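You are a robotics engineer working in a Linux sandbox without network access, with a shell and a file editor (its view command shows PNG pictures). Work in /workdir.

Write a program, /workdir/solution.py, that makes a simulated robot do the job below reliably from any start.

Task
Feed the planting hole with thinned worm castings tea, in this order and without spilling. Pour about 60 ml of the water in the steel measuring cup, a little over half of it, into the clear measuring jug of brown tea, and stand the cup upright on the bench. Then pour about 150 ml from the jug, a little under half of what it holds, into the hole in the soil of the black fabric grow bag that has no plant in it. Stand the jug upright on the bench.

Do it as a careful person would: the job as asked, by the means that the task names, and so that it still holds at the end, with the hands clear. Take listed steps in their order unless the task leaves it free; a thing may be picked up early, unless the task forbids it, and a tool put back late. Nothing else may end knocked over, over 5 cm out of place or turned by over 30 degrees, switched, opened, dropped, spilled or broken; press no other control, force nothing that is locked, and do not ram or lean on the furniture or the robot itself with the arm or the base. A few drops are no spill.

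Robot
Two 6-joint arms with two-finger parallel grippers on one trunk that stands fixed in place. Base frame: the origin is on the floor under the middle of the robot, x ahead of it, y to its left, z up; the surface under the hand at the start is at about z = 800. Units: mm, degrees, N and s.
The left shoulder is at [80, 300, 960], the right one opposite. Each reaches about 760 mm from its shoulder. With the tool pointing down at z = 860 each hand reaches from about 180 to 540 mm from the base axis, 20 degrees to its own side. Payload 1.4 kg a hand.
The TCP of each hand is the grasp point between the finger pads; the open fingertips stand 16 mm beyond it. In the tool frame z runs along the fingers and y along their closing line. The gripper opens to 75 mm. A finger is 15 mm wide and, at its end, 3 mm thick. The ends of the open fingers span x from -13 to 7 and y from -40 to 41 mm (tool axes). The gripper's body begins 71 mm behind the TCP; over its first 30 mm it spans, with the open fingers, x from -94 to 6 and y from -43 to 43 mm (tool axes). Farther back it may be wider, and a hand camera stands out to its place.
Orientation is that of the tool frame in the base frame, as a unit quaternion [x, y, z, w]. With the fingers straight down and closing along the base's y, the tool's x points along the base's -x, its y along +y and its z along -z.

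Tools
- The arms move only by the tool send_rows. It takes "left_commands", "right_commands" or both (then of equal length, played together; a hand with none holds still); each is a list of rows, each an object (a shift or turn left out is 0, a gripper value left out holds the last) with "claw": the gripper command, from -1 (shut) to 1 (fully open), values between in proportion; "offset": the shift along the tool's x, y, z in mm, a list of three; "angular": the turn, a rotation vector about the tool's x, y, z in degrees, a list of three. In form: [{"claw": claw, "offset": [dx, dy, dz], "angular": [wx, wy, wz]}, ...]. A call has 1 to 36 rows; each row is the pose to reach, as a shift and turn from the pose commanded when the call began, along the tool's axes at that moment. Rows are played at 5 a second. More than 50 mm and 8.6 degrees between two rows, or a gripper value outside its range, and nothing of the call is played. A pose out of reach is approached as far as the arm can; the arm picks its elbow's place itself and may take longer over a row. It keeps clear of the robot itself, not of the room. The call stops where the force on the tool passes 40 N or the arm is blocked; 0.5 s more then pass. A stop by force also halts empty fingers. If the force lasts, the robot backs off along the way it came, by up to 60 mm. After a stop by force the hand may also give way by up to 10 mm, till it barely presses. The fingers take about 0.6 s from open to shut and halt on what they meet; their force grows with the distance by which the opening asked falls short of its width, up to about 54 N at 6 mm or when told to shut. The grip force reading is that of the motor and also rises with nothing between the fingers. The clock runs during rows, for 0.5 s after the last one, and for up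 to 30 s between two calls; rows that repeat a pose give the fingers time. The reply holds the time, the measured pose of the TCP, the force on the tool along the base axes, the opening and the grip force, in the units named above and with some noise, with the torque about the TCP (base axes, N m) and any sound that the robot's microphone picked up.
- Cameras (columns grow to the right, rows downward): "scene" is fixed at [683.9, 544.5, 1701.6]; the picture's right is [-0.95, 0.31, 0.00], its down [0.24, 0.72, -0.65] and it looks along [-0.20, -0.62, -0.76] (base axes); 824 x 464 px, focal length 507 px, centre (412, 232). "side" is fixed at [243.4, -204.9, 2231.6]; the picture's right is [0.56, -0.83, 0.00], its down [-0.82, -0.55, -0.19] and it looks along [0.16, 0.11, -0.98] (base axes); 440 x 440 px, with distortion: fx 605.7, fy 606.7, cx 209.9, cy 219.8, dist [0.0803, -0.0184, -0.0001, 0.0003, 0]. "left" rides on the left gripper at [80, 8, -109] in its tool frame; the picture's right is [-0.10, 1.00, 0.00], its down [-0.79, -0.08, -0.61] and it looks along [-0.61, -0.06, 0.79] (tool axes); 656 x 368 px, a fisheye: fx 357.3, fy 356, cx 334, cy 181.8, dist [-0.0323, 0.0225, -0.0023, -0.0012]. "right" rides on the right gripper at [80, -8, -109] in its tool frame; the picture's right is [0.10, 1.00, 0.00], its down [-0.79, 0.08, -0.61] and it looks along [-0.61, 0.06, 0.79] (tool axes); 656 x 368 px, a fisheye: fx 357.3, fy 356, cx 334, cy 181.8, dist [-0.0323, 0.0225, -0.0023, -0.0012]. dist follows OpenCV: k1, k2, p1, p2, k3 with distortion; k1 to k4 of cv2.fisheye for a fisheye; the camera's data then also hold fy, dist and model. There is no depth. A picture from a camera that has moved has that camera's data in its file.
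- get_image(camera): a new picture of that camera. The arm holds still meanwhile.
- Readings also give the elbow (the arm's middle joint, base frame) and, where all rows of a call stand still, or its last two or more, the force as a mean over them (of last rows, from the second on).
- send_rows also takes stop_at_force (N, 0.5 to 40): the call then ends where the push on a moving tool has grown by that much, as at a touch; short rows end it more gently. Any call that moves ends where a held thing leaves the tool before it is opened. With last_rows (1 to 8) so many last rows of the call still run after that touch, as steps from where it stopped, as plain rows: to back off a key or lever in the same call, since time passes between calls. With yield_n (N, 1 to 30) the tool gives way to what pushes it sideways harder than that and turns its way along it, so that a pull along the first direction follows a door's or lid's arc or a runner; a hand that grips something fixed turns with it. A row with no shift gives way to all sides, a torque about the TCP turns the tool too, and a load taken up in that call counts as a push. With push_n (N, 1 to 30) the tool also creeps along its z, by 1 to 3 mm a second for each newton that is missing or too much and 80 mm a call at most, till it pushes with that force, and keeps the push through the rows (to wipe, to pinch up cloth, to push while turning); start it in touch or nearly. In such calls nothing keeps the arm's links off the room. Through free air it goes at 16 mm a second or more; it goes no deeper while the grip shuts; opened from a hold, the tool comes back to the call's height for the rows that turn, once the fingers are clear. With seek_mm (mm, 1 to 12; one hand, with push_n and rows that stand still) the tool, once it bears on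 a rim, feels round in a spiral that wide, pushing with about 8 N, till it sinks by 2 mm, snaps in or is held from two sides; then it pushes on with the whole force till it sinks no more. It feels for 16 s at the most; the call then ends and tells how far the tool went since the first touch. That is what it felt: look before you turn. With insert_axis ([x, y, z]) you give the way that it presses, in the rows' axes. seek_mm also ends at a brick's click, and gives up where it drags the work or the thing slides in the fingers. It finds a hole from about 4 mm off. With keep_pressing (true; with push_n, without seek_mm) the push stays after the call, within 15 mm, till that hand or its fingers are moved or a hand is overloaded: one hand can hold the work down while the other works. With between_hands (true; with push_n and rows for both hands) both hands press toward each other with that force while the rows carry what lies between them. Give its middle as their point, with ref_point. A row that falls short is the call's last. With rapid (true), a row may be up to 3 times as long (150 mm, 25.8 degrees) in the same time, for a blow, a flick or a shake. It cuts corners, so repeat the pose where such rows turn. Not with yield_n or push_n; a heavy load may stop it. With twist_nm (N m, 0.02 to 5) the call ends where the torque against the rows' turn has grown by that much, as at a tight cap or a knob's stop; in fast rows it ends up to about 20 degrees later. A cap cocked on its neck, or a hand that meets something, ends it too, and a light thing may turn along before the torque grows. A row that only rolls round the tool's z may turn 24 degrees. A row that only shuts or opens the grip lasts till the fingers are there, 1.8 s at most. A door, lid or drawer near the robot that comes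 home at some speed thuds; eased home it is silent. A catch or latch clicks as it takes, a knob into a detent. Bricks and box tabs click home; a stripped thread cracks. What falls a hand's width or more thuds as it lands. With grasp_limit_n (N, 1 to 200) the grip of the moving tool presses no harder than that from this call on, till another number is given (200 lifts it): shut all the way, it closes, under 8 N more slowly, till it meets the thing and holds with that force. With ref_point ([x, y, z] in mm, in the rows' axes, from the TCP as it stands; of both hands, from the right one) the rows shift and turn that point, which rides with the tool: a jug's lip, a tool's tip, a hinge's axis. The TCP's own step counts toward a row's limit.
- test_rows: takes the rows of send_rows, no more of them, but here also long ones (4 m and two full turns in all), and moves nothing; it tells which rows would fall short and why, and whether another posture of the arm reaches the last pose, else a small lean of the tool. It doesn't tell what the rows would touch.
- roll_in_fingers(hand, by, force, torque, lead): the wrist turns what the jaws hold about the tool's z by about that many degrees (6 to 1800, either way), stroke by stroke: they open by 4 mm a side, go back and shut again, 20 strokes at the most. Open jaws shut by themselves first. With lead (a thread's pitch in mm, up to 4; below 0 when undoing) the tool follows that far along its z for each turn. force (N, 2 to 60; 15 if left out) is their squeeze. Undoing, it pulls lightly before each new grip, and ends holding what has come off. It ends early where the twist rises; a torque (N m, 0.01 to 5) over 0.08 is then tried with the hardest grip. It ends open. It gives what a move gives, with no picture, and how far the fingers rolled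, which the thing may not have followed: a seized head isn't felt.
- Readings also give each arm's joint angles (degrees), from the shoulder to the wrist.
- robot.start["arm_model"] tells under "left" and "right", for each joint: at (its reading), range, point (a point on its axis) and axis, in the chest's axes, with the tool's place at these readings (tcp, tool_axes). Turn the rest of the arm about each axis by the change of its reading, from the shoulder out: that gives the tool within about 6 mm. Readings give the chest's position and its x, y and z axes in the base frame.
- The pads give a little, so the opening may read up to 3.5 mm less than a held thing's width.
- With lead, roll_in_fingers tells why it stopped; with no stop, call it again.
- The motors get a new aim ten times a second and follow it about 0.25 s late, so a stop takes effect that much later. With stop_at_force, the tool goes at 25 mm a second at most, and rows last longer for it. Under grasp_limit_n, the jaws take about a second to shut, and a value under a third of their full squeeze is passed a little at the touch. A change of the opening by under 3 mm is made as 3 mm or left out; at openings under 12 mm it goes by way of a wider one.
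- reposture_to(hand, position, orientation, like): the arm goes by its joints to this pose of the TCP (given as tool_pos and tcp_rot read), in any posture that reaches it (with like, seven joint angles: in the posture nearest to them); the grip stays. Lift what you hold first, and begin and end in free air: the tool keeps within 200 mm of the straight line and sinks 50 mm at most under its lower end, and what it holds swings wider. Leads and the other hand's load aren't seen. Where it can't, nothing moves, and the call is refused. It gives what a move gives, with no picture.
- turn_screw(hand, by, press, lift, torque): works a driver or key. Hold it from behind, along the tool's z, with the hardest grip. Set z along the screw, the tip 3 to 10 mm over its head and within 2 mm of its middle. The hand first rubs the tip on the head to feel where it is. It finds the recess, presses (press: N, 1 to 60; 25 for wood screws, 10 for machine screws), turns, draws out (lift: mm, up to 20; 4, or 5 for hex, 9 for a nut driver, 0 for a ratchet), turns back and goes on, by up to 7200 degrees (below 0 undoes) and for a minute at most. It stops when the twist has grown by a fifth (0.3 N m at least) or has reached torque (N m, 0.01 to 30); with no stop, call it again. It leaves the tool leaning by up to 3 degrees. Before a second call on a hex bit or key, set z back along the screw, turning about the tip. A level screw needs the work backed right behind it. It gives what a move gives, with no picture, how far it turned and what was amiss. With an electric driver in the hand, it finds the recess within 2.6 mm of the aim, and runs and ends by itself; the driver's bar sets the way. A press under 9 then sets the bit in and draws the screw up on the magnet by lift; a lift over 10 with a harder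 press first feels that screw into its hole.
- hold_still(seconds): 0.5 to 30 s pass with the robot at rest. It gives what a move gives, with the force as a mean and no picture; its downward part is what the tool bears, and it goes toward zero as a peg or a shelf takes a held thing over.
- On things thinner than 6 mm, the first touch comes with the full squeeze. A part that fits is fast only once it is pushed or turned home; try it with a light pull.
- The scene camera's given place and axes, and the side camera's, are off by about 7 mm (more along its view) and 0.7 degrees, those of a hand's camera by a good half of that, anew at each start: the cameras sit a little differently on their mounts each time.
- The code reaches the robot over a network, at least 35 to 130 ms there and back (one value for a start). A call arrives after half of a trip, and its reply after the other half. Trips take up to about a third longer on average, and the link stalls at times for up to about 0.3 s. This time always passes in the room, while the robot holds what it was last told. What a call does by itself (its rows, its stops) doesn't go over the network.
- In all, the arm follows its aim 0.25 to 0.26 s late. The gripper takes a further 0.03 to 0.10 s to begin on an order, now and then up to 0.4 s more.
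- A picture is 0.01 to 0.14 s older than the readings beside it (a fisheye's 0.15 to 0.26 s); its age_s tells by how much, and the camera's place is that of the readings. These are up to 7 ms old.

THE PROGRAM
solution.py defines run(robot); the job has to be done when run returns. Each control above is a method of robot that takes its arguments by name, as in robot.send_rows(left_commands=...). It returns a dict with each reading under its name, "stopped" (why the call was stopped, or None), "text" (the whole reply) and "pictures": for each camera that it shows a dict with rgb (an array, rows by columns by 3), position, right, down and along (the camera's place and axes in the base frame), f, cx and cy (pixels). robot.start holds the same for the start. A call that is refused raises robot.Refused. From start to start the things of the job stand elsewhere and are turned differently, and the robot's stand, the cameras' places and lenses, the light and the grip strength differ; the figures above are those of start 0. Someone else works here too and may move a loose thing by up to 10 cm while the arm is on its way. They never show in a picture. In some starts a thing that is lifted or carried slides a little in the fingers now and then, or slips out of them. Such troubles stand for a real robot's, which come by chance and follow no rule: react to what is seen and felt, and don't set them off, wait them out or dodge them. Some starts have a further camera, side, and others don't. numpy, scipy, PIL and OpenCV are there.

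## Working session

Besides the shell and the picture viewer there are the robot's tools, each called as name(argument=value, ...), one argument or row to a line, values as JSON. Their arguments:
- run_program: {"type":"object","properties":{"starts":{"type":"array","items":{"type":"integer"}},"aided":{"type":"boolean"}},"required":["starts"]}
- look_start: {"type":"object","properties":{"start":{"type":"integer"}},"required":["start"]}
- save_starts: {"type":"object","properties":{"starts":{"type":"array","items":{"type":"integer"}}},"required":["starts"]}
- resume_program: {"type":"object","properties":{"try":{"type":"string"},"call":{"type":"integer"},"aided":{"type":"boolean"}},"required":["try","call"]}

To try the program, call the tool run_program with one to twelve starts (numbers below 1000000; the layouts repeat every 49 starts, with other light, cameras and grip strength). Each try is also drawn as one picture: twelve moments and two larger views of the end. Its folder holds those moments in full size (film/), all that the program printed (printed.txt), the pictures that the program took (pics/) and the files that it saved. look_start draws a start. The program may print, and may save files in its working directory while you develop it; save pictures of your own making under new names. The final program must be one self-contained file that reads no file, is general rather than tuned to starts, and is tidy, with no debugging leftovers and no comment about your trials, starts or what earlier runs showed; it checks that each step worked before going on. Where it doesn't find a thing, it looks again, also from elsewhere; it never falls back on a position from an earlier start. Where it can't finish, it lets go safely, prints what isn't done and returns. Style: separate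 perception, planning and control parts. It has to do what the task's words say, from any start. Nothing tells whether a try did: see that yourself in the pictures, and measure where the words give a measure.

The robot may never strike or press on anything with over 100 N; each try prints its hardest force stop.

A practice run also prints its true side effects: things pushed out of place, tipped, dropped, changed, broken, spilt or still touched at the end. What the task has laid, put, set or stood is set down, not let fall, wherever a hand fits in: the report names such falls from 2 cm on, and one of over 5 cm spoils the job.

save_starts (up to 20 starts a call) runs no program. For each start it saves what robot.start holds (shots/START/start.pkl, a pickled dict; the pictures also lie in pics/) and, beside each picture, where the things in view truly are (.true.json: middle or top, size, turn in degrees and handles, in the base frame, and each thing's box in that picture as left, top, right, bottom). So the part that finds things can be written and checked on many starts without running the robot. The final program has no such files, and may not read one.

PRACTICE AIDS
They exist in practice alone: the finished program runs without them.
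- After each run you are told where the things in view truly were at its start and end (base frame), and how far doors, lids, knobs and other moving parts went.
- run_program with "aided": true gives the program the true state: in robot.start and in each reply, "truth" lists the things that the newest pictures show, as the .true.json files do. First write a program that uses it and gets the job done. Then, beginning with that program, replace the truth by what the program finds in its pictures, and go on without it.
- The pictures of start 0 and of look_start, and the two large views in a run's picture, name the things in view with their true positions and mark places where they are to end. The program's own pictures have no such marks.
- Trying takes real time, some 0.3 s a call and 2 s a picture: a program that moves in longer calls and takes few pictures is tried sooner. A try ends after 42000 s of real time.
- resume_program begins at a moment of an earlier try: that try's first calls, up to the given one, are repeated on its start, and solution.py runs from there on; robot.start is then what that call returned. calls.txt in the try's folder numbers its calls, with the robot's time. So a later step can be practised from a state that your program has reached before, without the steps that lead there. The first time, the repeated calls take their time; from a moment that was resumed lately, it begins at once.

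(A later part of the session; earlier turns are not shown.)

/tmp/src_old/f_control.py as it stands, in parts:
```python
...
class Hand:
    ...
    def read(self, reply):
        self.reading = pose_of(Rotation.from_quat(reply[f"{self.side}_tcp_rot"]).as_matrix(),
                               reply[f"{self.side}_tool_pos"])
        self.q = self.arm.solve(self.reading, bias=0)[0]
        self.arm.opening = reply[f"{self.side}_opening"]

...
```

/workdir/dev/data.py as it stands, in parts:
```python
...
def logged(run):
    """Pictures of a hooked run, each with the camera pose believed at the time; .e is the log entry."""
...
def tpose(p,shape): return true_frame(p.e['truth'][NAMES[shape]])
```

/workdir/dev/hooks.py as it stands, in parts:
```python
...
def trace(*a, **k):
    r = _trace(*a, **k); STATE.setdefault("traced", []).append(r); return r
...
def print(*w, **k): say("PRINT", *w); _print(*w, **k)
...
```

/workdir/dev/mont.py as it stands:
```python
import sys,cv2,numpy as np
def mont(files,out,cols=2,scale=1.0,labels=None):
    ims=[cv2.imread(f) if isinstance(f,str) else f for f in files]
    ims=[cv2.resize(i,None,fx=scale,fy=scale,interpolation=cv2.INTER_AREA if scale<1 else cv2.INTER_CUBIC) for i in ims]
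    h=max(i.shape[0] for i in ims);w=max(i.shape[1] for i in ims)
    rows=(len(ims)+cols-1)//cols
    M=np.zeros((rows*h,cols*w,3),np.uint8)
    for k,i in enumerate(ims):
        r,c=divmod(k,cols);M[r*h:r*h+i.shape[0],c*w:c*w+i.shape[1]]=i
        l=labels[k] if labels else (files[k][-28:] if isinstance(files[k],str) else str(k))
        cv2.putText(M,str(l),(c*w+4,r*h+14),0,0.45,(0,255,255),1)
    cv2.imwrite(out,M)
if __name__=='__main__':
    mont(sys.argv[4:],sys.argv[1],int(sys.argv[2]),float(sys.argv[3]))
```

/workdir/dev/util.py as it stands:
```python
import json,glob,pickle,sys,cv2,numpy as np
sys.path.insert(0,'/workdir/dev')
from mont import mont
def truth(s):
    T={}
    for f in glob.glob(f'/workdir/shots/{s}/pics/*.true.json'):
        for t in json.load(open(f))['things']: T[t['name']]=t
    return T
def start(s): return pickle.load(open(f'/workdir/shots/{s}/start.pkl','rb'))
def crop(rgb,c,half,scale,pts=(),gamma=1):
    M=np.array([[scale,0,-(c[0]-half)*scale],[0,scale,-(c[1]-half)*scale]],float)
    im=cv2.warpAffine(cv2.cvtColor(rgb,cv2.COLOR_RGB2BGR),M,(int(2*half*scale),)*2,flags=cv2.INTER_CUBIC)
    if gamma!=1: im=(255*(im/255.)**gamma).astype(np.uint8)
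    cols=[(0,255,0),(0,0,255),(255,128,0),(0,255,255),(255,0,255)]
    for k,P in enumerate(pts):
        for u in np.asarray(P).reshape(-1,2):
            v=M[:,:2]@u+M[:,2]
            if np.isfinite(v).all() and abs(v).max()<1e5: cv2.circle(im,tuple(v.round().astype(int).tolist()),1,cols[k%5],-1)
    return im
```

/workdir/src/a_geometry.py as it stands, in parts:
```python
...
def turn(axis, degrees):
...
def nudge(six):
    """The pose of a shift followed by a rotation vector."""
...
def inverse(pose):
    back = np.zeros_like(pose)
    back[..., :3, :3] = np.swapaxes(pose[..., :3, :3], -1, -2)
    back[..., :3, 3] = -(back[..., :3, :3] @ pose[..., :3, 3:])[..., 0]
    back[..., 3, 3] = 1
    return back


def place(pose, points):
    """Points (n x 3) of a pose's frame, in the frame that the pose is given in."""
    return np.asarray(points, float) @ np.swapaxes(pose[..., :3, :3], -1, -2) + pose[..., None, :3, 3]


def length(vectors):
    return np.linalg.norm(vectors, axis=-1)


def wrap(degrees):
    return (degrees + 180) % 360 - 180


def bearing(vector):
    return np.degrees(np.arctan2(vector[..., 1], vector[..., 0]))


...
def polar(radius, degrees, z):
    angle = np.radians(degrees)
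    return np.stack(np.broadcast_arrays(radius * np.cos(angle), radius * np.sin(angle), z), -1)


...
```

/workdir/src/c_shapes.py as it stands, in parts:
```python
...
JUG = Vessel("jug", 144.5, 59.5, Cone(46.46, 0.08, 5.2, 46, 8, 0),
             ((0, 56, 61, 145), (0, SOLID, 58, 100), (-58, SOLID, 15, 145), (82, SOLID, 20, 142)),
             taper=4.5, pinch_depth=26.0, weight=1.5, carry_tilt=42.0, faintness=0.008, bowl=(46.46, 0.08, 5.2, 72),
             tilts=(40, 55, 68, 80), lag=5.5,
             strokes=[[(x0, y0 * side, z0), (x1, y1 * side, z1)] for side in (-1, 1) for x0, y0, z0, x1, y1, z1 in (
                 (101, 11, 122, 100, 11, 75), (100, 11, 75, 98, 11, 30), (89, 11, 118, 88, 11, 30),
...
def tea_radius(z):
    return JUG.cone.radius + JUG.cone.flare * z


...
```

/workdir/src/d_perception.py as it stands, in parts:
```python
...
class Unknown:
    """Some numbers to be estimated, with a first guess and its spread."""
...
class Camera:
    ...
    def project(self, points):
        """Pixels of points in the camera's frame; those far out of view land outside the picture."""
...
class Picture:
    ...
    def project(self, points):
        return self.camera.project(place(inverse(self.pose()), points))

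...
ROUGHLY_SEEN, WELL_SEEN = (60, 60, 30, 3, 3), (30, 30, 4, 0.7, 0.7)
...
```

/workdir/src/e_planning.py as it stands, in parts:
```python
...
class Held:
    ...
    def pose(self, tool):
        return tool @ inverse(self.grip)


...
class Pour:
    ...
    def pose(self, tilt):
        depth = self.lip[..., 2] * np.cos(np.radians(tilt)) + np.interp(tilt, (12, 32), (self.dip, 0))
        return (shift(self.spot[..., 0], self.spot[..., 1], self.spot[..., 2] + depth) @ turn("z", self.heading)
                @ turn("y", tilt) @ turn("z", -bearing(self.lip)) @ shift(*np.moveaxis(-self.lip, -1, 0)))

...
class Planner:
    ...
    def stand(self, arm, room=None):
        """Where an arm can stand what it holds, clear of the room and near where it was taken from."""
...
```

```bash
cd /workdir && cat dev/hooks.py dev/x2.py dev/build.sh dev/tr.sh dev/data.py dev/sub.py dev/pick.py dev/logs.py; ls runs | tail -30
```

```text
# ---------------- dev hooks (not part of the final program)
import pickle, time, traceback, functools
np.set_printoptions(precision=1, suppress=True, linewidth=200)
LOG, OUT, STATE = [], [], {"t": 0, "truth": {}}
def say(*w):
    OUT.append(f"{STATE['t']:6.1f} " + " ".join(f"{x:.1f}" if isinstance(x, float) else str(x) for x in w))
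class Spy:
    def __init__(s, r): s.r, s.start, s.Refused = r, r.start, r.Refused; s.see(r.start)
    def see(s, rep):
        STATE["t"] = rep.get("time", STATE["t"])
        for t in rep.get("truth") or []:
            old = STATE["truth"].get(t["name"]); STATE["truth"][t["name"]] = t
            job = STATE.get("job"); held = {h.arm.held.shape.name: h.arm for h in (job.left, job.right) if h.arm.held} if job else {}
            name = t["name"].split()[-1]
            if old and "centre" in t and name not in held and (length(np.subtract(old["centre"], t["centre"])) > 6 or abs(wrap(old.get("yaw", 0) - t.get("yaw", 0))) > 6):
                say("** MOVED", t["name"], old["centre"], old.get("yaw"), "->", t["centre"], t.get("yaw"), "tilt", t.get("tilt"), "tcp", rep.get("left_tool_pos"), rep.get("right_tool_pos"))
            if name in held and "left_tcp_rot" in rep and t["name"].startswith("measuring"):
                h = held[name]; rd = pose_of(Rotation.from_quat(rep[f"{h.side}_tcp_rot"]).as_matrix(), rep[f"{h.side}_tool_pos"])
                rel = inverse(true_frame(t, h.held.pose(h.tool(h.solve(rd, bias=0)[0])))) @ h.tool(h.solve(rd, bias=0)[0]); last = STATE.get("rel")
                if last and last[0] is h.held and (rel[2, 3] - last[1][2, 3] > 7.5 or angle_between(rel, last[1]) > 9):
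                    say("** SLID", name, rel[:3, 3] - last[1][:3, 3], Rotation.from_matrix(last[1][:3, :3].T @ rel[:3, :3]).as_rotvec(degrees=True), "opening", rep[f"{h.side}_opening"])
                STATE["rel"] = (h.held, rel)
        odd = [(k, rep[k]) for k in rep if "reach" in k or "sound" in k or "short" in k or (k == "stopped" and rep[k])]
        if odd: say("!!", odd)
        return rep
    def __getattr__(s, n): return lambda **k: s.see(getattr(s.r, n)(**k))
def true_frame(t, near=None):
    from scipy.optimize import least_squares
    if "bag" in t["name"]: return shift(t["centre"][0], t["centre"][1], 800)
    mid, handle = {"measuring cup": ((43.5, 0, 26), (91.5, 0, 51)), "measuring jug": ((15.1, 0, 72.3), (96.3, 0, 80))}[t["name"]]
    size = np.array(t["size"]); corners = np.stack(grid(*[(-a / 2, a / 2) for a in size]), -1)
    def res(v):
        R = nudge(np.r_[0, 0, 0, v])
        return np.r_[R[:3, :3] @ np.subtract(handle, mid) - np.subtract(t["handles"][0], t["centre"]), wrap(bearing(R[:3, 0]) - t["yaw"]) * np.hypot(*R[:2, 0]), tilt_of(R) - t["tilt"],
                     0.5 * (np.ptp(place(R, corners)[:, 2]) - np.ptp(t["foot_top_z"]))]
    fits = sorted((least_squares(res, Rotation.from_matrix((turn("z", t["yaw"]) @ turn("z", a) @ turn("y", t["tilt"] + .1) @ turn("z", -a))[:3, :3]).as_rotvec(degrees=True)) for a in (45, 135, 225, 315)), key=lambda f: f.cost)
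    if near is not None: fits = sorted([f for f in fits if f.cost < fits[0].cost + 1.5], key=lambda f: angle_between(nudge(np.r_[0, 0, 0, f.x]), near))
    return nudge(np.r_[t["centre"], fits[0].x]) @ shift(*-np.array(mid))
def truth_of(shape): return STATE["truth"].get({"cup": "measuring cup", "jug": "measuring jug", "bag": "open grow bag"}[shape.name])
def tr(shape, believed=None):
    t = truth_of(shape)
    if not t: return ""
    P = true_frame(t, believed)
    if believed is None: return f"TRUE {P[:3, 3]} yaw {t['yaw']} tilt {t['tilt']}"
    top = [(0, 0, shape.height)]
    return f"ERR top {(place(P, top) - place(believed, top))[0]} rot {Rotation.from_matrix(P[:3, :3] @ believed[:3, :3].T).as_rotvec(degrees=True)} tilt {t['tilt']}"
def traced(cls, name, after=None):
    f = getattr(cls, name)
    @functools.wraps(f)
    def g(self, *a, **k):
        t0 = time.process_time(); r = f(self, *a, **k)
        say(name, *[getattr(x, "side", None) or getattr(x, "name", None) or "" for x in a], after(self, r, *a) if after else "", f"({time.process_time() - t0:.0f}s)")
        return r
    setattr(cls, name, g)
def thing_text(sc, sh):
    t = sc.things.get(sh)
    return t and f"{t.position[:2]} yaw {t.yaw:.0f} top {t.top.value[0]:.1f} n{len(sc.sightings_of(sh))} strain {sc._strain():.0f} {tr(sh) or ''}"
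_snap = Lookout.snap
def snap(self, name, reply=None):
    reply = reply or self.robot.get_image(camera=name)
    p = _snap(self, name, reply)
    p.index = len(LOG); arms = (self.left.arm, self.right.arm)
    LOG.append(dict(cam=name, tag=f"{STATE['t']:.0f}s", pic=dict(reply["pictures"][name], rgb=cv2.imencode(".jpg", reply["pictures"][name]["rgb"][..., ::-1], [cv2.IMWRITE_JPEG_QUALITY, 97, cv2.IMWRITE_JPEG_SAMPLING_FACTOR, cv2.IMWRITE_JPEG_SAMPLING_FACTOR_444])[1]), q={a.side: a.q for a in arms},
                    opening={a.side: a.opening for a in arms}, pose=p.pose(), truth=dict(STATE["truth"])))
    for a in arms:
        if a.held: LOG[-1].update(grip=a.held.grip, holder=a.side, tool=a.tool(a.q), **({"held": a.held.shape.name} if a.side == name else {}))
    return p
Lookout.snap = snap
def note(*w):
    job = STATE["job"]
    for h in (job.left, job.right):
        if h.arm.held:
            if STATE["truth"]: job.lookout.snap(h.side); job.scene.pictures.pop()
            w += (f"pic {len(LOG) - 1} open {h.arm.opening}", tr(h.arm.held.shape, h.arm.held.pose(h.tool)))
    say(*w)
def before(cls, name, g):
    f = getattr(cls, name)
    def h(self, *a, **k):
        g(self, *a); return f(self, *a, **k)
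    setattr(cls, name, h)
before(Hand, "tip", lambda s, pour, end, rate, *a: rate == 10 and note("pouring", float(s.tilt)))
before(Hand, "dose", lambda s, pour, d: note("go", *map(float, d.next_go()), pour.spot, pour.heading))
before(Hand, "let_go", lambda s: note("down"))
_look_for = Scene.look_for
def look_for(self, p, sh):
    old = self.things.get(sh); r = _look_for(self, p, sh)
    say("  pic", p.index, p.camera.name, sh.name, "MISS" if not r else ("NEW " if self.things[sh] is not old else "") + thing_text(self, sh)); return r
Scene.look_for = look_for
_orient = Scene.orient
def orient(self, sh):
    r = _orient(self, sh); key = (sh.name, len(self.sightings_of(sh)), self.things[sh].yaw)
    if STATE.get(sh.name) != key: say("orient", *key, f"margin {r:.2f}")
    STATE[sh.name] = key; return r
Scene.orient = orient
_trace = trace
def trace(*a, **k):
    r = _trace(*a, **k); STATE.setdefault("traced", []).append(r); return r
before(Scene, "gauge", lambda *a: STATE.update(traced=[]))
def gauge_text(s, r, p, *a):
    m, g = max(STATE["traced"], key=lambda x: x[0])
    return f"pic {p.index} {'ok' if r else 'BAD'} merit {m:.2f} vis {g.visible:.2f} size {g.size:.0f} {tea_volume(g.thing.top.value[0]):.1f} ml {g.thing.stand.value[:3] - a[0][:3]}"
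traced(Scene, "gauge", gauge_text)
traced(Dosing, "record", lambda s, r, *a: f"{s.shape.name} done {s.done:.1f} lag {s.lag or 0:.1f}")
_close_fit = close_fit
def close_fit(p, sh, pose, *a):
    m, f = _close_fit(p, sh, pose, *a); say("close_fit", sh.name, "pic", p.index, f"{m:.2f}", (f - pose)[:3, 3], f"{angle_between(f, pose):.0f}"); return m, f
traced(Drive, "grip", lambda s, r, *a: f"{s.side} {s.arm.opening} {tr(CUP) or ''} {tr(JUG) or ''}")
traced(Job, "take", lambda s, r, h, sh, *a: note("lifted") or f"grip az {bearing(h.arm.held.grip[:3, 3]):.0f} lean {180 - tilt_of(h.arm.held.grip):.0f} q {h.arm.q}")
traced(Hand, "set_down", lambda s, r, p: f"{p[:2, 3]} yaw {bearing(p[:3, 0]):.0f}")
traced(Planner, "jug_route", lambda s, r, *a: f"{r[0][:2, 3]} yaw {bearing(r[0][:3, 0]):.0f} carry {r[2] is not None}")
_plan_path = plan_path
def plan_path(arm, a, b, room, held=None):
    r = _plan_path(arm, a, b, room, held)
    if r is None: say("  NO PATH", arm.side, a, b)
    return r
before(Job, "do", lambda s: STATE.update(job=s))
_print = print
def print(*w, **k): say("PRINT", *w); _print(*w, **k)
_run = run
def run(robot):
    try: _run(Spy(robot))
    except BaseException: say(traceback.format_exc()); _print(traceback.format_exc().splitlines()[-1])
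    finally:
        _print(*[l[:130] for l in OUT if "** MOVED" in l or "!!" in l][:3], f"slides {sum('SLID' in l for l in OUT)}", sep="\n")
        open("trace.txt", "w").write("\n".join(OUT)); pickle.dump(LOG, open("log.pkl", "wb"))

exec(HOOKS) if False else None
def run(robot):
    d = Drive(robot, Arm("right")); a = d.arm
    def show(tag):
        r = robot.hold_still(seconds=0.5); d._read(r)
        t = [t for t in r.get("truth", []) if t["name"] == "measuring cup"]
        print(tag, "%.1f" % r["time"], r["right_tool_pos"][2], r["right_opening"], r["right_grip_force"], [(x["foot_top_z"], x["yaw"], x["tilt"]) for x in t])
    robot.get_image(camera="right"); show("start")
    base = a.tool(a.q)
    for h in range(6, 80, 6):
        try: d.follow(straight_path(a, [shift(0, 0, h) @ base]), seconds=0.4)
        except Trouble as e: print(e)
        show(h)
#!/bin/sh
cd /workdir; if [ "$1" = final ]; then cat src/[a-z]_*.py > solution.py; else cat src/[a-z]_*.py dev/hooks.py > solution.py; fi
python3 -c "import ast;ast.parse(open('solution.py').read())"
#!/bin/sh
# tr.sh RUN pattern [width]
grep -E "$2" /workdir/runs/$1/trace.txt | sed 's/  */ /g; s/ (0s)//' | cut -c1-${3:-150}
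exec(open('/workdir/dev/load.py').read())
def rig(st):
    arms={h:Arm(h) for h in ('left','right')}
    for h in arms: arms[h].q=arms[h].solve(read_pose(st,h),0)[0]
    cams={n:Camera(n,d,arms.get(n)) for n,d in st['pictures'].items()}
    return arms,cams
def mkpic(arms,cams,name,d,st):
    qs={h:arms[h].solve(read_pose(st,h),0)[0] for h in arms}
    B=[arms[h].balls(qs[h],st[h+'_opening']) for h in arms]
    for h in arms: arms[h].q=qs[h]
    return Picture(cams[name],d['rgb'],np.vstack([b[0] for b in B]),np.concatenate([b[1] for b in B]))
def dataset(run):
    s=int(run.split('start')[1]);arms,cams=rig(start(s%49));L=pickle.load(open(run+'/log.pkl','rb'))
    return arms,cams,[mkpic(arms,cams,e['cam'],e['pic'],e['st']) for e in L],truth(s%49)
def true_things(T):
    out={}
    for sh,n in ((CUP,'measuring cup'),(JUG,'measuring jug')):
        if n in T: out[sh]=Thing(sh,true_pose(T[n])[:3,3]);out[sh].yaw=T[n]['yaw']
    out[BAG]=Thing(BAG,[*T['open grow bag']['centre'][:2],800]);return out
def show(p,things=(),gamma=.8):
    im=(np.clip(p.rgb[...,::-1]*.9,0,1)**gamma*255).astype(np.uint8).copy();im[p.free==0,0]=160
    for t in things:
        _,_,px,n,v=t.outline(p,36)
        for a,b in zip(px[v],n[v]): cv2.line(im,tuple(a.round().astype(int).tolist()),tuple((a+4*b).round().astype(int).tolist()),(0,255,0),1)
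    return im
_s=open('/workdir/dev/hooks.py').read()
exec(_s[_s.index('def true_frame'):_s.index('def truth_of')])
NAMES={CUP:'measuring cup',JUG:'measuring jug',BAG:'open grow bag'}
def logged(run):
    """Pictures of a hooked run, each with the camera pose believed at the time; .e is the log entry."""
    from logs import read_log;L=read_log(run);arms={h:Arm(h) for h in ('left','right')};cams={};out=[]
    for i,e in enumerate(L):
        n=e['cam']
        for h in arms: arms[h].q=e['q'][h]
        if n not in cams: cams[n]=Camera(n,e['pic'],arms.get(n))
        B=[arms[h].balls(e['q'][h],e['opening'][h]) for h in arms]
        p=Picture(cams[n],e['pic']['rgb'],np.vstack([b[0] for b in B]),np.concatenate([b[1] for b in B]))
        p.pose=(lambda P:(lambda:P))(e['pose']);p.e=e;p.index=i;out.append(p)
    return out
def tpose(p,shape): return true_frame(p.e['truth'][NAMES[shape]])
def sub(f,a,b):
    f={'a':'a_geometry','b':'b_robot','c':'c_shapes','d':'d_perception','e':'e_planning','f':'f_control','g':'g_job'}.get(f,f)
    f='/workdir/dev/hooks.py' if f=='h' else '/workdir/src/'+f+'.py'
    s=open(f).read(); assert s.count(a)==1,(f,a,s.count(a)); open(f,'w').write(s.replace(a,b))
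import sys,pickle,cv2
sys.path.insert(0,'/workdir/dev')
from mont import mont
from logs import read_log
# pick.py cols scale RUN:i,j ...
ims=[];lab=[]
for a in sys.argv[3:]:
    r,sel=a.split(':');L=read_log(r)
    for i in map(int,sel.split(',')):
        im=cv2.cvtColor(L[i]['pic']['rgb'],cv2.COLOR_RGB2BGR)
        if im.shape[0]!=368: k=368/im.shape[0];im=cv2.resize(im,None,fx=k,fy=k,interpolation=cv2.INTER_AREA)
        ims.append(im);lab.append(f"s{r.split('start')[1]} #{i} {L[i]['cam']}")
mont(ims,'/tmp/m.png',int(sys.argv[1]),float(sys.argv[2]),lab)
import pickle,cv2
def read_log(run):
    L=pickle.load(open((run if run.startswith('/') else '/workdir/runs/'+run)+'/log.pkl','rb'))
    for e in L:
        if e['pic']['rgb'].ndim<3: e['pic']['rgb']=cv2.imdecode(e['pic']['rgb'],1)[...,::-1].copy()
    return L
014_start2
014_start3
014_start4
014_start5
015_start0
015_start1
015_start2
015_start3
015_start6
015_start7
015_start8
015_start9
016_start0
016_start10
016_start11
016_start3
016_start6
016_start7
016_start8
016_start9
017_start1
017_start12
017_start27
017_start29
017_start3
017_start30
017_start34
017_start37
017_start48
017_start8
```

resume_program(
  try="runs/017_start1",
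  call=70,
  aided=true,
)

```text
start 1: the program ran to its end; ended at 228 s after 29 calls; force stops 0; side effects: spilled 11 ml or g; something was spilt; picture: runs/018_start1/film.png
truly, at the start (base frame, mm): measuring cup middle [322.0, -68.0, 826.0], turned 73.0 degrees; measuring jug middle [517.0, -213.0, 872.0], turned 60.0 degrees; potting bench top [760.0, -40.0, 800.0], turned -90.0 degrees; open grow bag middle [500.0, 221.0, 877.0], turned -90.0 degrees; grow bag rim middle [500.0, 220.0, 993.0]; potting scoop middle [635.0, -520.0, 821.0], turned -28.0 degrees
truly, at the end (base frame, mm): measuring cup middle [287.0, -60.0, 826.0], turned 103.0 degrees; measuring jug middle [517.0, -213.0, 872.0], turned 60.0 degrees; potting bench top [760.0, -40.0, 800.0], turned -90.0 degrees; open grow bag middle [500.0, 221.0, 877.0], turned -90.0 degrees; grow bag rim middle [500.0, 220.0, 993.0]
start 198.5 844.8 5.0 58.0 [([798.0, 854.0], 81.0, 2)]
6 200.5 847.8 5.0 58.2 [([799.0, 857.0], 81.0, 2)]
12 202.6 853.6 5.0 57.9 [([805.0, 863.0], 81.0, 2)]
18 204.7 859.1 5.0 57.3 [([810.0, 868.0], 81.0, 2)]
24 206.8 866.6 5.0 58.1 [([818.0, 875.0], 81.0, 2)]
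30 208.8 872.2 5.0 58.2 [([823.0, 881.0], 81.0, 2)]
36 210.9 877.3 5.0 58.0 [([828.0, 886.0], 81.0, 2)]
42 212.9 883.9 5.0 58.5 [([835.0, 893.0], 81.0, 2)]
the right arm was stopped: stopped in row 2 (right hand): the held thing left the tool; the commanded pose is now the measured one
48 217.3 894.1 0.0 42.0 [([800.0, 852.0], 103.0, 0)]
54 219.3 897.7 0.0 42.6 [([800.0, 852.0], 103.0, 0)]
60 221.4 903.6 0.0 42.4 [([800.0, 852.0], 103.0, 0)]
66 223.5 910.0 0.0 42.6 [([800.0, 852.0], 103.0, 0)]
72 225.6 915.5 0.0 42.7 [([800.0, 852.0], 103.0, 0)]
78 227.6 921.7 0.0 42.6 [([800.0, 852.0], 103.0, 0)]
```

```bash
cd /workdir && dev/build.sh
for s in 3 8 12 27 48; do echo == $s; dev/tr.sh 017_start$s "record|pouring|go |lifted|down|PRINT|!!" 135 | awk '$1>300' | grep -v "cup"; done; head -c 600 runs/017_start3/calls.txt
```

```text
== 3
 344.5 lifted pic 36 open 5.9 ERR top [17.5 5.6 -1.1] rot [-7.2 -3.4 -2.2] tilt 8
 380.0 go 34.5 43.9 74.0 [552. -44.8 940.4] 160 pic 40 open 5.5 ERR top [10.3 7.2 -7.4] rot [ 6.7 -7.8 -1.1] tilt 19
 395.0 pouring 43.9 pic 41 open 5.5 ERR top [19.2 7.4 -4.8] rot [ 6.4 -7.8 4.4] tilt 50
 401.8 go 43.9 47.2 50.0 [552. -44.8 940.4] 160 pic 43 open 5.5 ERR top [10. 8.6 -5.8] rot [ 6.8 -8. -1.4] tilt 20
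 418.8 pouring 47.4 pic 44 open 4.2 ERR top [22.2 7.3 -5.3] rot [10.6 -8.1 4.2] tilt 53
 425.8 go 47.4 49.7 50.0 [552. -44.8 940.4] 160 pic 46 open 4.2 ERR top [10.9 8.6 -7.7] rot [ 9.8 -8.3 -4.3] tilt 20
 441.9 pouring 49.5 pic 47 open 4.2 ERR top [22.4 8.3 -5.1] rot [10.7 -8.3 4.3] tilt 55
 472.9 down pic 49 open 4.0 ERR top [22.8 3.4 1.1] rot [ -7.5 -12.3 -9.8] tilt 15
 479.5 set_down [ 392.8 -270. ] yaw 160 (1s)
 574.2 lifted pic 56 open 5.5 ERR top [10.4 7.3 -6.4] rot [ -1.5 -2.6 116.9] tilt 2
 581.6 !! [('stopped', 'stopped in row 6 (right hand): the held thing left the tool; the commanded pose is now the measured one')]
 583.8 PRINT Held up: the right arm was stopped: stopped in row 6 (right hand): the held thing left the tool; the commanded pose is now
 583.8 down pic 57 open 0.0 ERR top [ -16.6 40. -114.2] rot [-6.4 6.4 71.5] tilt 0
 588.8 PRINT Held up: the right arm cannot reach along a straight move.
 772.8 lifted pic 72 open 5.2 ERR top [18.1 8.2 -1.3] rot [-1.5 0.5 -3.9] tilt 2
 799.5 down pic 73 open 5.0 ERR top [15.9 13.3 3.2] rot [-2.6 -1.4 -4.7] tilt 3
 806.0 set_down [ 423.8 -120. ] yaw -140 (1s)
 912.5 lifted pic 81 open 6.7 ERR top [13.2 6.9 -4.3] rot [-2.7 2. -5.1] tilt 3
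 921.8 record jug done 0.0 lag 0.0
 936.5 go 58.6 62.0 280.4 [ 540.9 185. 1065. ] 90 pic 85 open 6.3 ERR top [7.3 4.8 2.5] rot [-1.7 -7.1 -3.1] tilt 42
 950.4 pouring 61.7 pic 86 open 5.7 ERR top [8.5 4.4 6.3] rot [ 0.8 -9.8 -0.7] tilt 61
 969.5 record jug done 93.8 lag 4.3
 983.2 go 61.7 64.6 205.4 [ 540.9 185. 1065. ] 90 pic 90 open 4.6 ERR top [5.6 3.6 3.6] rot [ -2.6 -12.5 -1.3] tilt 44
 999.7 pouring 64.6 pic 91 open 4.6 ERR top [8.9 3.1 5. ] rot [ -2.5 -12.2 2.3] tilt 68
1019.1 record jug done 240.5 lag -1.0
1030.9 down pic 93 open 4.0 ERR top [10.5 3.1 0.5] rot [-11.9 -4. -9.4] tilt 13
1037.4 set_down [ 422.5 -113.4] yaw -140 (1s)
1062.9 PRINT Water added: 61 ml. Tea poured: 240 ml.
== 8
 371.1 lifted pic 37 open 4.9 ERR top [2.5 9.4 1.7] rot [0.1 2.5 4.9] tilt 3
 392.8 down pic 38 open 4.9 ERR top [1.5 8.9 4.9] rot [0.2 0.3 4.7] tilt 2
 399.5 set_down [497.8 -90. ] yaw -100
 485.6 lifted pic 44 open 7.8 ERR top [-1.5 6.1 -0.5] rot [1.2 0. 3.2] tilt 1
 492.3 record jug done 0.0 lag 0.0
 505.4 go 59.0 62.4 272.1 [ 504.5 191.5 1065. ] 135 pic 48 open 7.0 ERR top [-2.5 5.6 3.2] rot [ 0.3 2.4 -0.9] tilt 38
 522.5 pouring 63.1 pic 49 open 7.0 ERR top [-4.2 2.9 4.4] rot [2.8 1.1 2.2] tilt 61
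 538.7 record jug done 64.9 lag 6.7
 553.4 go 63.1 67.4 197.1 [ 504.5 191.5 1065. ] 135 pic 53 open 3.2 ERR top [ 10.4 -4.2 -10.7] rot [ 6.7 -7.3 -4.2] tilt 41
 568.8 pouring 68.9 pic 54 open 3.2 ERR top [17.4 -4.4 -0.3] rot [ 7.7 -7.6 -0.3] tilt 69
 588.3 record jug done 194.4 lag 5.6
 608.8 down pic 56 open 3.2 ERR top [ 8.2 -3.4 -16.2] rot [ 1.6 -2.9 -9.7] tilt 5
 615.5 set_down [492.5 -94.7] yaw -100 (1s)
 637.6 PRINT Water added: 57 ml. Tea poured: 194 ml.
== 12
 304.4 set_down [ 399.3 -300. ] yaw 160 (1s)
 377.6 lifted pic 36 open 5.0 ERR top [ 9.5 -6.7 -0.6] rot [-2.3 0.9 3. ] tilt 3
 398.9 down pic 37 open 5.0 ERR top [12.9 -4.4 4.3] rot [-2.1 2. 3.4] tilt 3
 406.2 set_down [ 399.2 -150. ] yaw 60
 485.6 lifted pic 44 open 6.0 ERR top [ 8.4 -1.6 -1.1] rot [-1.9 0.1 4.9] tilt 2
 493.2 record jug done 0.0 lag 0.0
 509.2 go 58.4 61.8 284.4 [ 554. 181.8 1065. ] 240 pic 48 open 6.0 ERR top [ 6.8 -5.7 4.6] rot [-4. -4.3 2. ] tilt 39
 524.7 pouring 62.2 pic 49 open 6.0 ERR top [ 9.1 -3.6 7.3] rot [-4.3 -4.5 1.1] tilt 61
 541.5 record jug done 96.2 lag 4.8
 557.3 go 62.2 64.9 209.4 [ 554. 181.8 1065. ] 240 pic 53 open 5.8 ERR top [ 6.5 -5.1 6. ] rot [-4.3 -4.6 1.9] tilt 39
 572.9 pouring 65.0 pic 54 open 5.8 ERR top [ 7.8 -2.3 7.3] rot [-4.5 -5.7 -0.6] tilt 64
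 592.9 record jug done 124.3 lag 6.3
 610.2 go 65.0 66.4 209.4 [ 554. 181.8 1065. ] 240 pic 58 open 2.8 ERR top [18. 6.3 -7.5] rot [ -2.1 -16.7 0.4] tilt 49
 623.2 pouring 66.2 pic 59 open 2.8 ERR top [23.2 10.7 1.6] rot [ -0.9 -16.5 -5.1] tilt 75
 677.1 record jug done 236.1 lag 1.1
 696.6 down pic 64 open 2.8 ERR top [ 17.1 -2.8 -14.2] rot [-1.1 -7.6 10.4] tilt 10
 703.4 set_down [ 398.2 -157.2] yaw 60 (1s)
 724.7 PRINT Water added: 66 ml. Tea poured: 236 ml.
== 27
 356.3 lifted pic 39 open 2.6 ERR top [ -5.2 -1.1 -35. ] rot [ 0.3 -1.6 -11.2] tilt 2
 378.2 !! [('stopped', 'stopped in row 13 (right hand): the force on the tool passed its limit at 44 N (the readings are from after the
 380.4 PRINT Held up: the right arm was stopped: stopped in row 13 (right hand): the force on the tool passed its limit at 44 N (the re
 418.8 down pic 41 open 2.9 ERR top [ 2.6 2.2 -27.1] rot [ 0.5 5. -10.3] tilt 0
 425.3 set_down [ 547. -150.] yaw -80 (1s)
 515.9 lifted pic 48 open 5.8 ERR top [-13.8 3.2 -0.3] rot [-0.2 -0.8 -8.5] tilt 1
 538.6 down pic 49 open 5.8 ERR top [-12.6 5.6 3.5] rot [-0.1 -0.2 -7.9] tilt 1
 545.0 set_down [ 487.8 -120. ] yaw -100 (1s)
 625.4 lifted pic 55 open 6.7 ERR top [-14.9 0. 1.3] rot [ 0.5 -1.4 -9.3] tilt 2
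 634.2 record jug done 0.0 lag 0.0
 645.2 go 58.8 62.2 275.8 [ 548.5 149.5 1065. ] 105 pic 59 open 6.7 ERR top [-17.2 1.2 5.4] rot [ 2.4 -7.1 -5.9] tilt 40
 660.2 pouring 62.2 pic 60 open 6.1 ERR top [-15.2 1.1 5. ] rot [ 3.3 -8.8 -1.2] tilt 62
 676.9 record jug done 90.1 lag 4.8
 688.2 go 62.2 65.3 200.8 [ 548.5 149.5 1065. ] 105 pic 64 open 4.9 ERR top [-15.1 -1.8 0.9] rot [ -0.1 -11.7 -2.9] tilt 44
 704.9 pouring 65.3 pic 65 open 4.9 ERR top [-13.6 -0.8 3.7] rot [ 0. -11.6 1.4] tilt 69
 720.3 record jug done 192.5 lag 2.4
 733.7 down pic 67 open 4.9 ERR top [-14.6 -0.4 -0.7] rot [-3.8 -6.8 -9.8] tilt 8
 740.3 set_down [ 480.3 -119.1] yaw -100
 760.8 PRINT Water added: 57 ml. Tea poured: 192 ml.
== 48
 307.8 go 34.5 43.9 74.0 [ 571.5 -145.3 940.5] 280 pic 31 open 5.1 ERR top [ 1. -7.9 -1.9] rot [ 2.6 -6.6 1.4] tilt 15
 324.1 pouring 43.7 pic 32 open 5.1 ERR top [ 1.7 -8.7 -0.2] rot [ 1.9 -6.9 -3.2] tilt 45
 330.6 go 43.7 52.4 50.0 [ 571.5 -145.3 940.5] 280 pic 34 open 5.1 ERR top [ 1.5 -11. -1. ] rot [ 2.5 -7.1 0.6] tilt 15
 348.4 pouring 52.4 pic 35 open 5.1 ERR top [ 2. -9.1 -0.1] rot [ 2. -6.9 -4.8] tilt 54
 373.9 down pic 37 open 5.1 ERR top [ 2.4 -6.3 3.8] rot [ 2.2 -5.5 3.7] tilt 7
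 380.5 set_down [ 451.1 -270. ] yaw 180 (1s)
 459.9 lifted pic 44 open 5.8 ERR top [-1.5 -9.3 5.9] rot [ 1. -2.9 0.1] tilt 3
 478.0 down pic 45 open 5.8 ERR top [ 0.5 -6.2 9. ] rot [ 1.4 -2.6 -0.1] tilt 1
 484.4 set_down [ 481.7 -120. ] yaw -140
 570.5 lifted pic 51 open 8.2 ERR top [ 1.2 -8.6 0.2] rot [ 0.2 -1.3 -1.3] tilt 1
 577.6 record jug done 0.0 lag 0.0
 589.4 go 59.0 62.4 271.3 [ 572.6 210.8 1065. ] 105 pic 55 open 8.2 ERR top [ 3. -14.3 2.6] rot [ 1.6 -1.8 -0.4] tilt 39
 603.6 pouring 62.3 pic 56 open 7.8 ERR top [ 5. -12.7 2.3] rot [ 2.1 -2. 0.1] tilt 61
 618.2 record jug done 79.7 lag 5.2
 632.1 go 62.3 65.9 196.3 [ 572.6 210.8 1065. ] 105 pic 60 open 7.8 ERR top [ 3.2 -14.3 4.5] rot [ 2.5 -2.6 -0.5] tilt 39
 646.8 pouring 65.8 pic 61 open 7.8 ERR top [ 4.6 -12.8 2.1] rot [ 1.7 -2.1 0.5] tilt 65
 661.8 record jug done 157.2 lag 4.7
 676.2 down pic 63 open 6.5 ERR top [ 6.9 -15.3 -0.5] rot [ 0.8 3. -5.4] tilt 4
 682.6 set_down [ 476.8 -118.7] yaw -140
 705.7 PRINT Water added: 56 ml. Tea poured: 157 ml.
1 6.5 s send_rows
2 10.4 s send_rows
3 13.4 s send_rows
4 17.2 s send_rows
5 17.3 s get_image
6 18.0 s get_image
7 23.9 s send_rows
8 25.1 s hold_still
9 25.2 s get_image
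10 31.5 s send_rows
11 32.7 s hold_still
12 32.8 s get_image
13 41.6 s send_rows
14 48.2 s send_rows
15 49.4 s hold_still
16 49.5 s get_image
17 54.1 s send_rows
18 55.2 s hold_still
19 55.3 s get_image
20 62.2 s send_rows
21 63.4 s hold_still
22 63.5 s get_image
23 71.6 s send_rows
24 72.8 s hold_still
25 72.8 s get_image
26 77.8 s send_rows
27 78.9 s hold_still
28 79.0 s get_image
29 83.2 s send_rows
30 84.4 s hold_still
31
```

```bash
cd /workdir && python3 dev/pick.py 3 0.9 017_start3:85,86,91 017_start8:48,49,54 017_start12:53,54,59 017_start48:55,56,61
```

```text
(no output)
```

View /tmp/m.png

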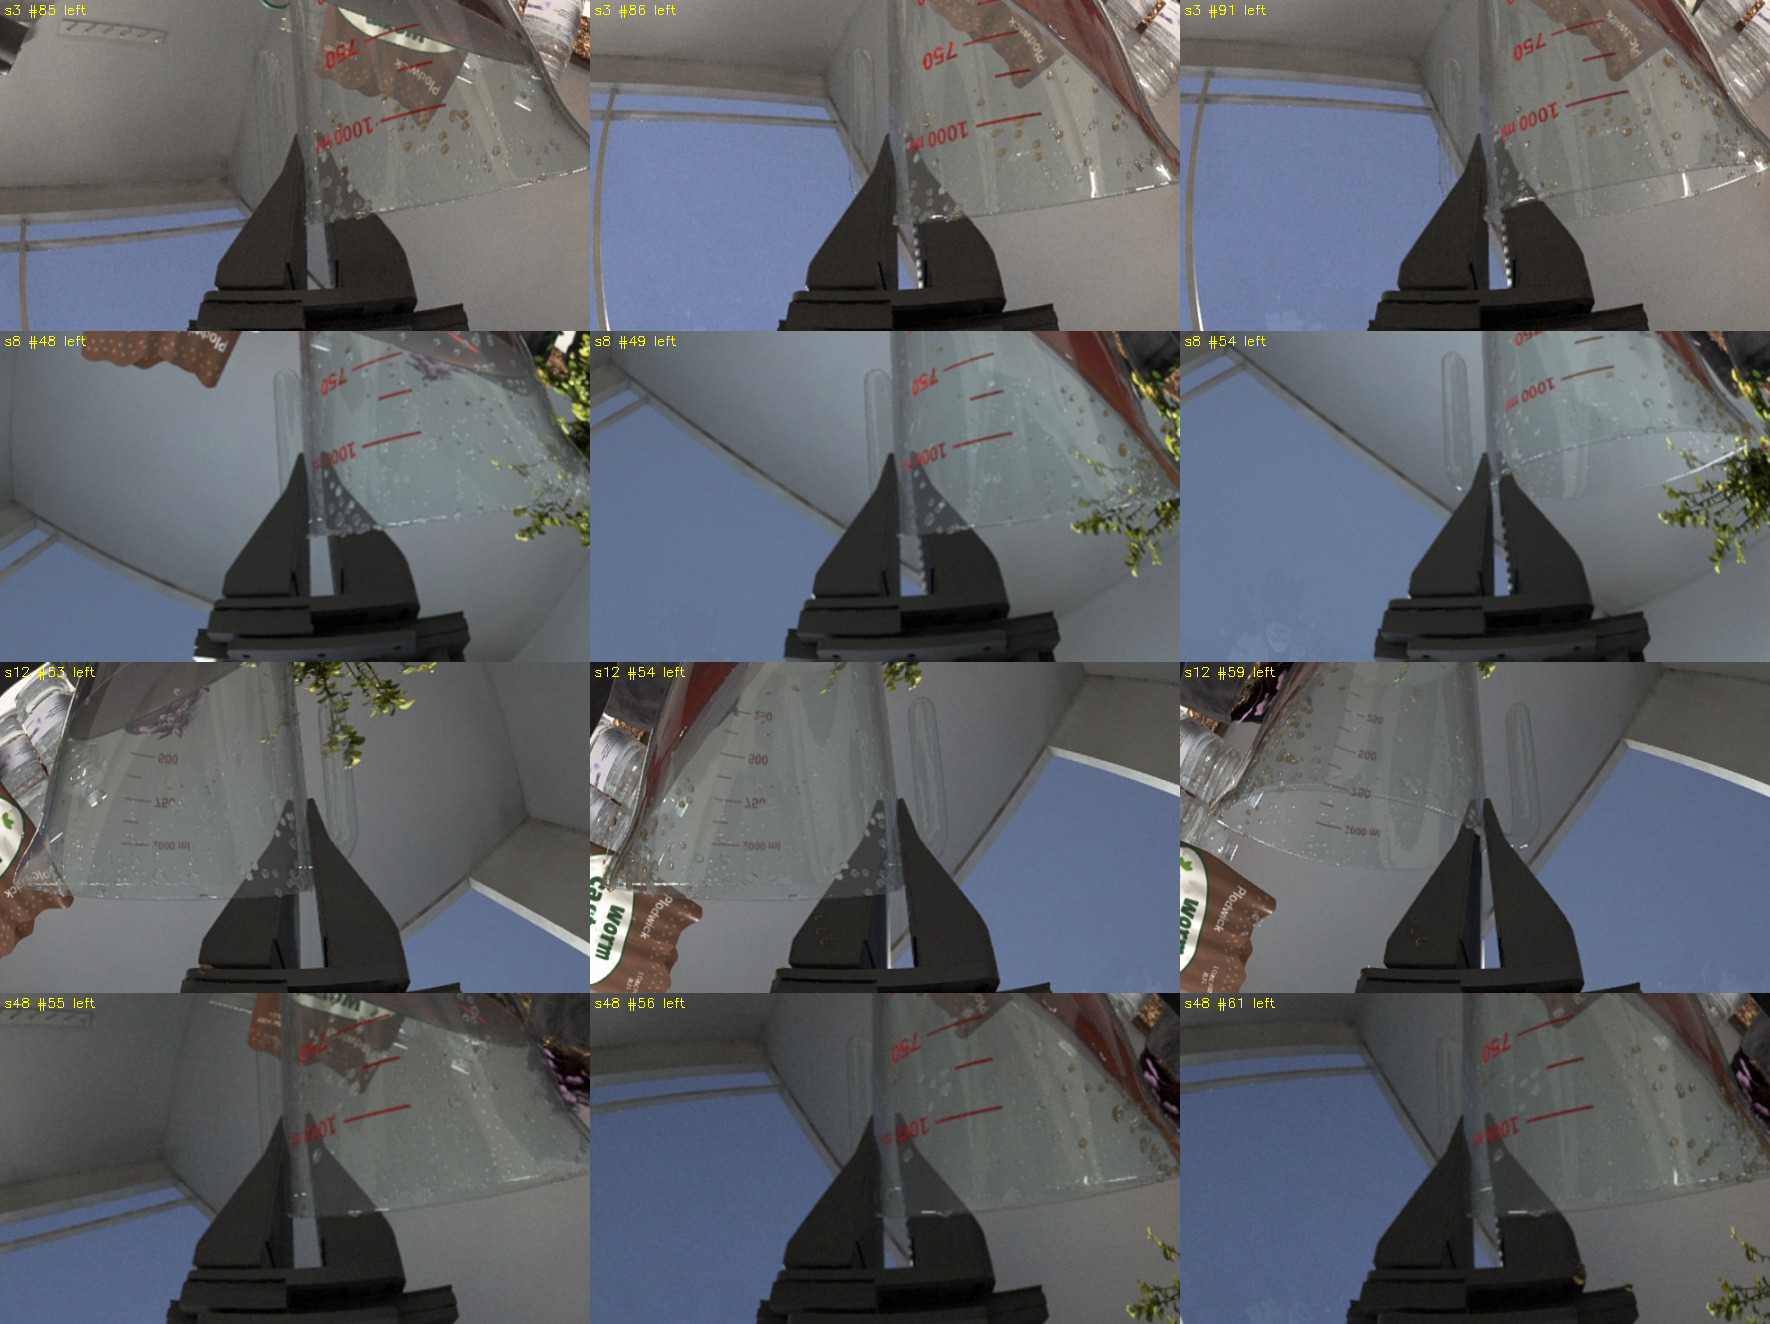

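```bash
cd /workdir && cat dev/load.py dev/mont.py && cat > dev/t_marks0.py <<'E'
import sys; sys.path.insert(0,'/workdir/dev')
exec(open('/workdir/dev/data.py').read())
from mont import mont
ims=[];lab=[]
for run in sys.argv[1:]:
    for p in logged(run):
        e=p.e
        if e['cam'] not in('left','right') or 'holder' in e and e.get('held')!='cup' or 'measuring jug' not in e['truth']: continue
        T=tpose(p,JUG); eye=place(inverse(T),p.pose()[None,:3,3])[0]
        if abs(wrap(bearing(eye)+90))>28 or length(eye)>430 or eye[2]>length(eye[:2])*1.2: continue
        best=max((trace(p,JUG,T[:3,3],WELL_SEEN,Unknown([l],8)) for l in (34,44,52)),key=lambda x:x[0])
        if best[0]<.5: continue
        P=nudge(np.r_[best[1].thing.stand.value,0])@turn('z',bearing(T[:3,0]))
        z,az=np.meshgrid(np.arange(145,20,-.33),np.arange(-135,-35,.33),indexing='ij')
        px=p.project(place(P,polar(tea_radius(z)+2,az,z).reshape(-1,3))).reshape(*z.shape,2).astype(np.float32)
        ims.append(cv2.remap(e['pic']['rgb'][...,::-1].copy(),px[...,0],px[...,1],cv2.INTER_CUBIC));lab.append(f"{run[9:]}#{p.index} {length(eye):.0f}")
print(len(ims));mont(ims[:10],'/tmp/m.png',5,1,lab)
E
OMP_NUM_THREADS=1 python3 dev/t_marks0.py 017_start{3,8,12,27,29,30,37,48}
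```

```text
import glob,sys,pickle,time
for _f in sorted(glob.glob('/workdir/src/[a-z]_*.py')): exec(compile(open(_f).read(),_f,'exec'))
sys.path.insert(0,'/workdir/dev')
from util import truth,start,crop,mont
np.set_printoptions(precision=2,suppress=True,linewidth=200)
def true_pose(t):
    off={'measuring cup':43.5,'measuring jug':15.1}[t['name']]
    return shift(t['centre'][0],t['centre'][1],800)@turn('z',t['yaw'])@shift(-off,0,0)
def read_pose(st,h): return pose_of(Rotation.from_quat(st[h+'_tcp_rot']).as_matrix(),st[h+'_tool_pos'])
import sys,cv2,numpy as np
def mont(files,out,cols=2,scale=1.0,labels=None):
    ims=[cv2.imread(f) if isinstance(f,str) else f for f in files]
    ims=[cv2.resize(i,None,fx=scale,fy=scale,interpolation=cv2.INTER_AREA if scale<1 else cv2.INTER_CUBIC) for i in ims]
    h=max(i.shape[0] for i in ims);w=max(i.shape[1] for i in ims)
    rows=(len(ims)+cols-1)//cols
    M=np.zeros((rows*h,cols*w,3),np.uint8)
    for k,i in enumerate(ims):
        r,c=divmod(k,cols);M[r*h:r*h+i.shape[0],c*w:c*w+i.shape[1]]=i
        l=labels[k] if labels else (files[k][-28:] if isinstance(files[k],str) else str(k))
        cv2.putText(M,str(l),(c*w+4,r*h+14),0,0.45,(0,255,255),1)
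    cv2.imwrite(out,M)
if __name__=='__main__':
    mont(sys.argv[4:],sys.argv[1],int(sys.argv[2]),float(sys.argv[3]))
0Traceback (most recent call last):
  File "/workdir/dev/t_marks0.py", line 17, in <module>
    print(len(ims));mont(ims[:10],'/tmp/m.png',5,1,lab)
                    ~~~~^^^^^^^^^^^^^^^^^^^^^^^^^^^^^^^
  File "/workdir/dev/mont.py", line 5, in mont
    h=max(i.shape[0] for i in ims);w=max(i.shape[1] for i in ims)
ValueError: max() iterable argument is empty
```

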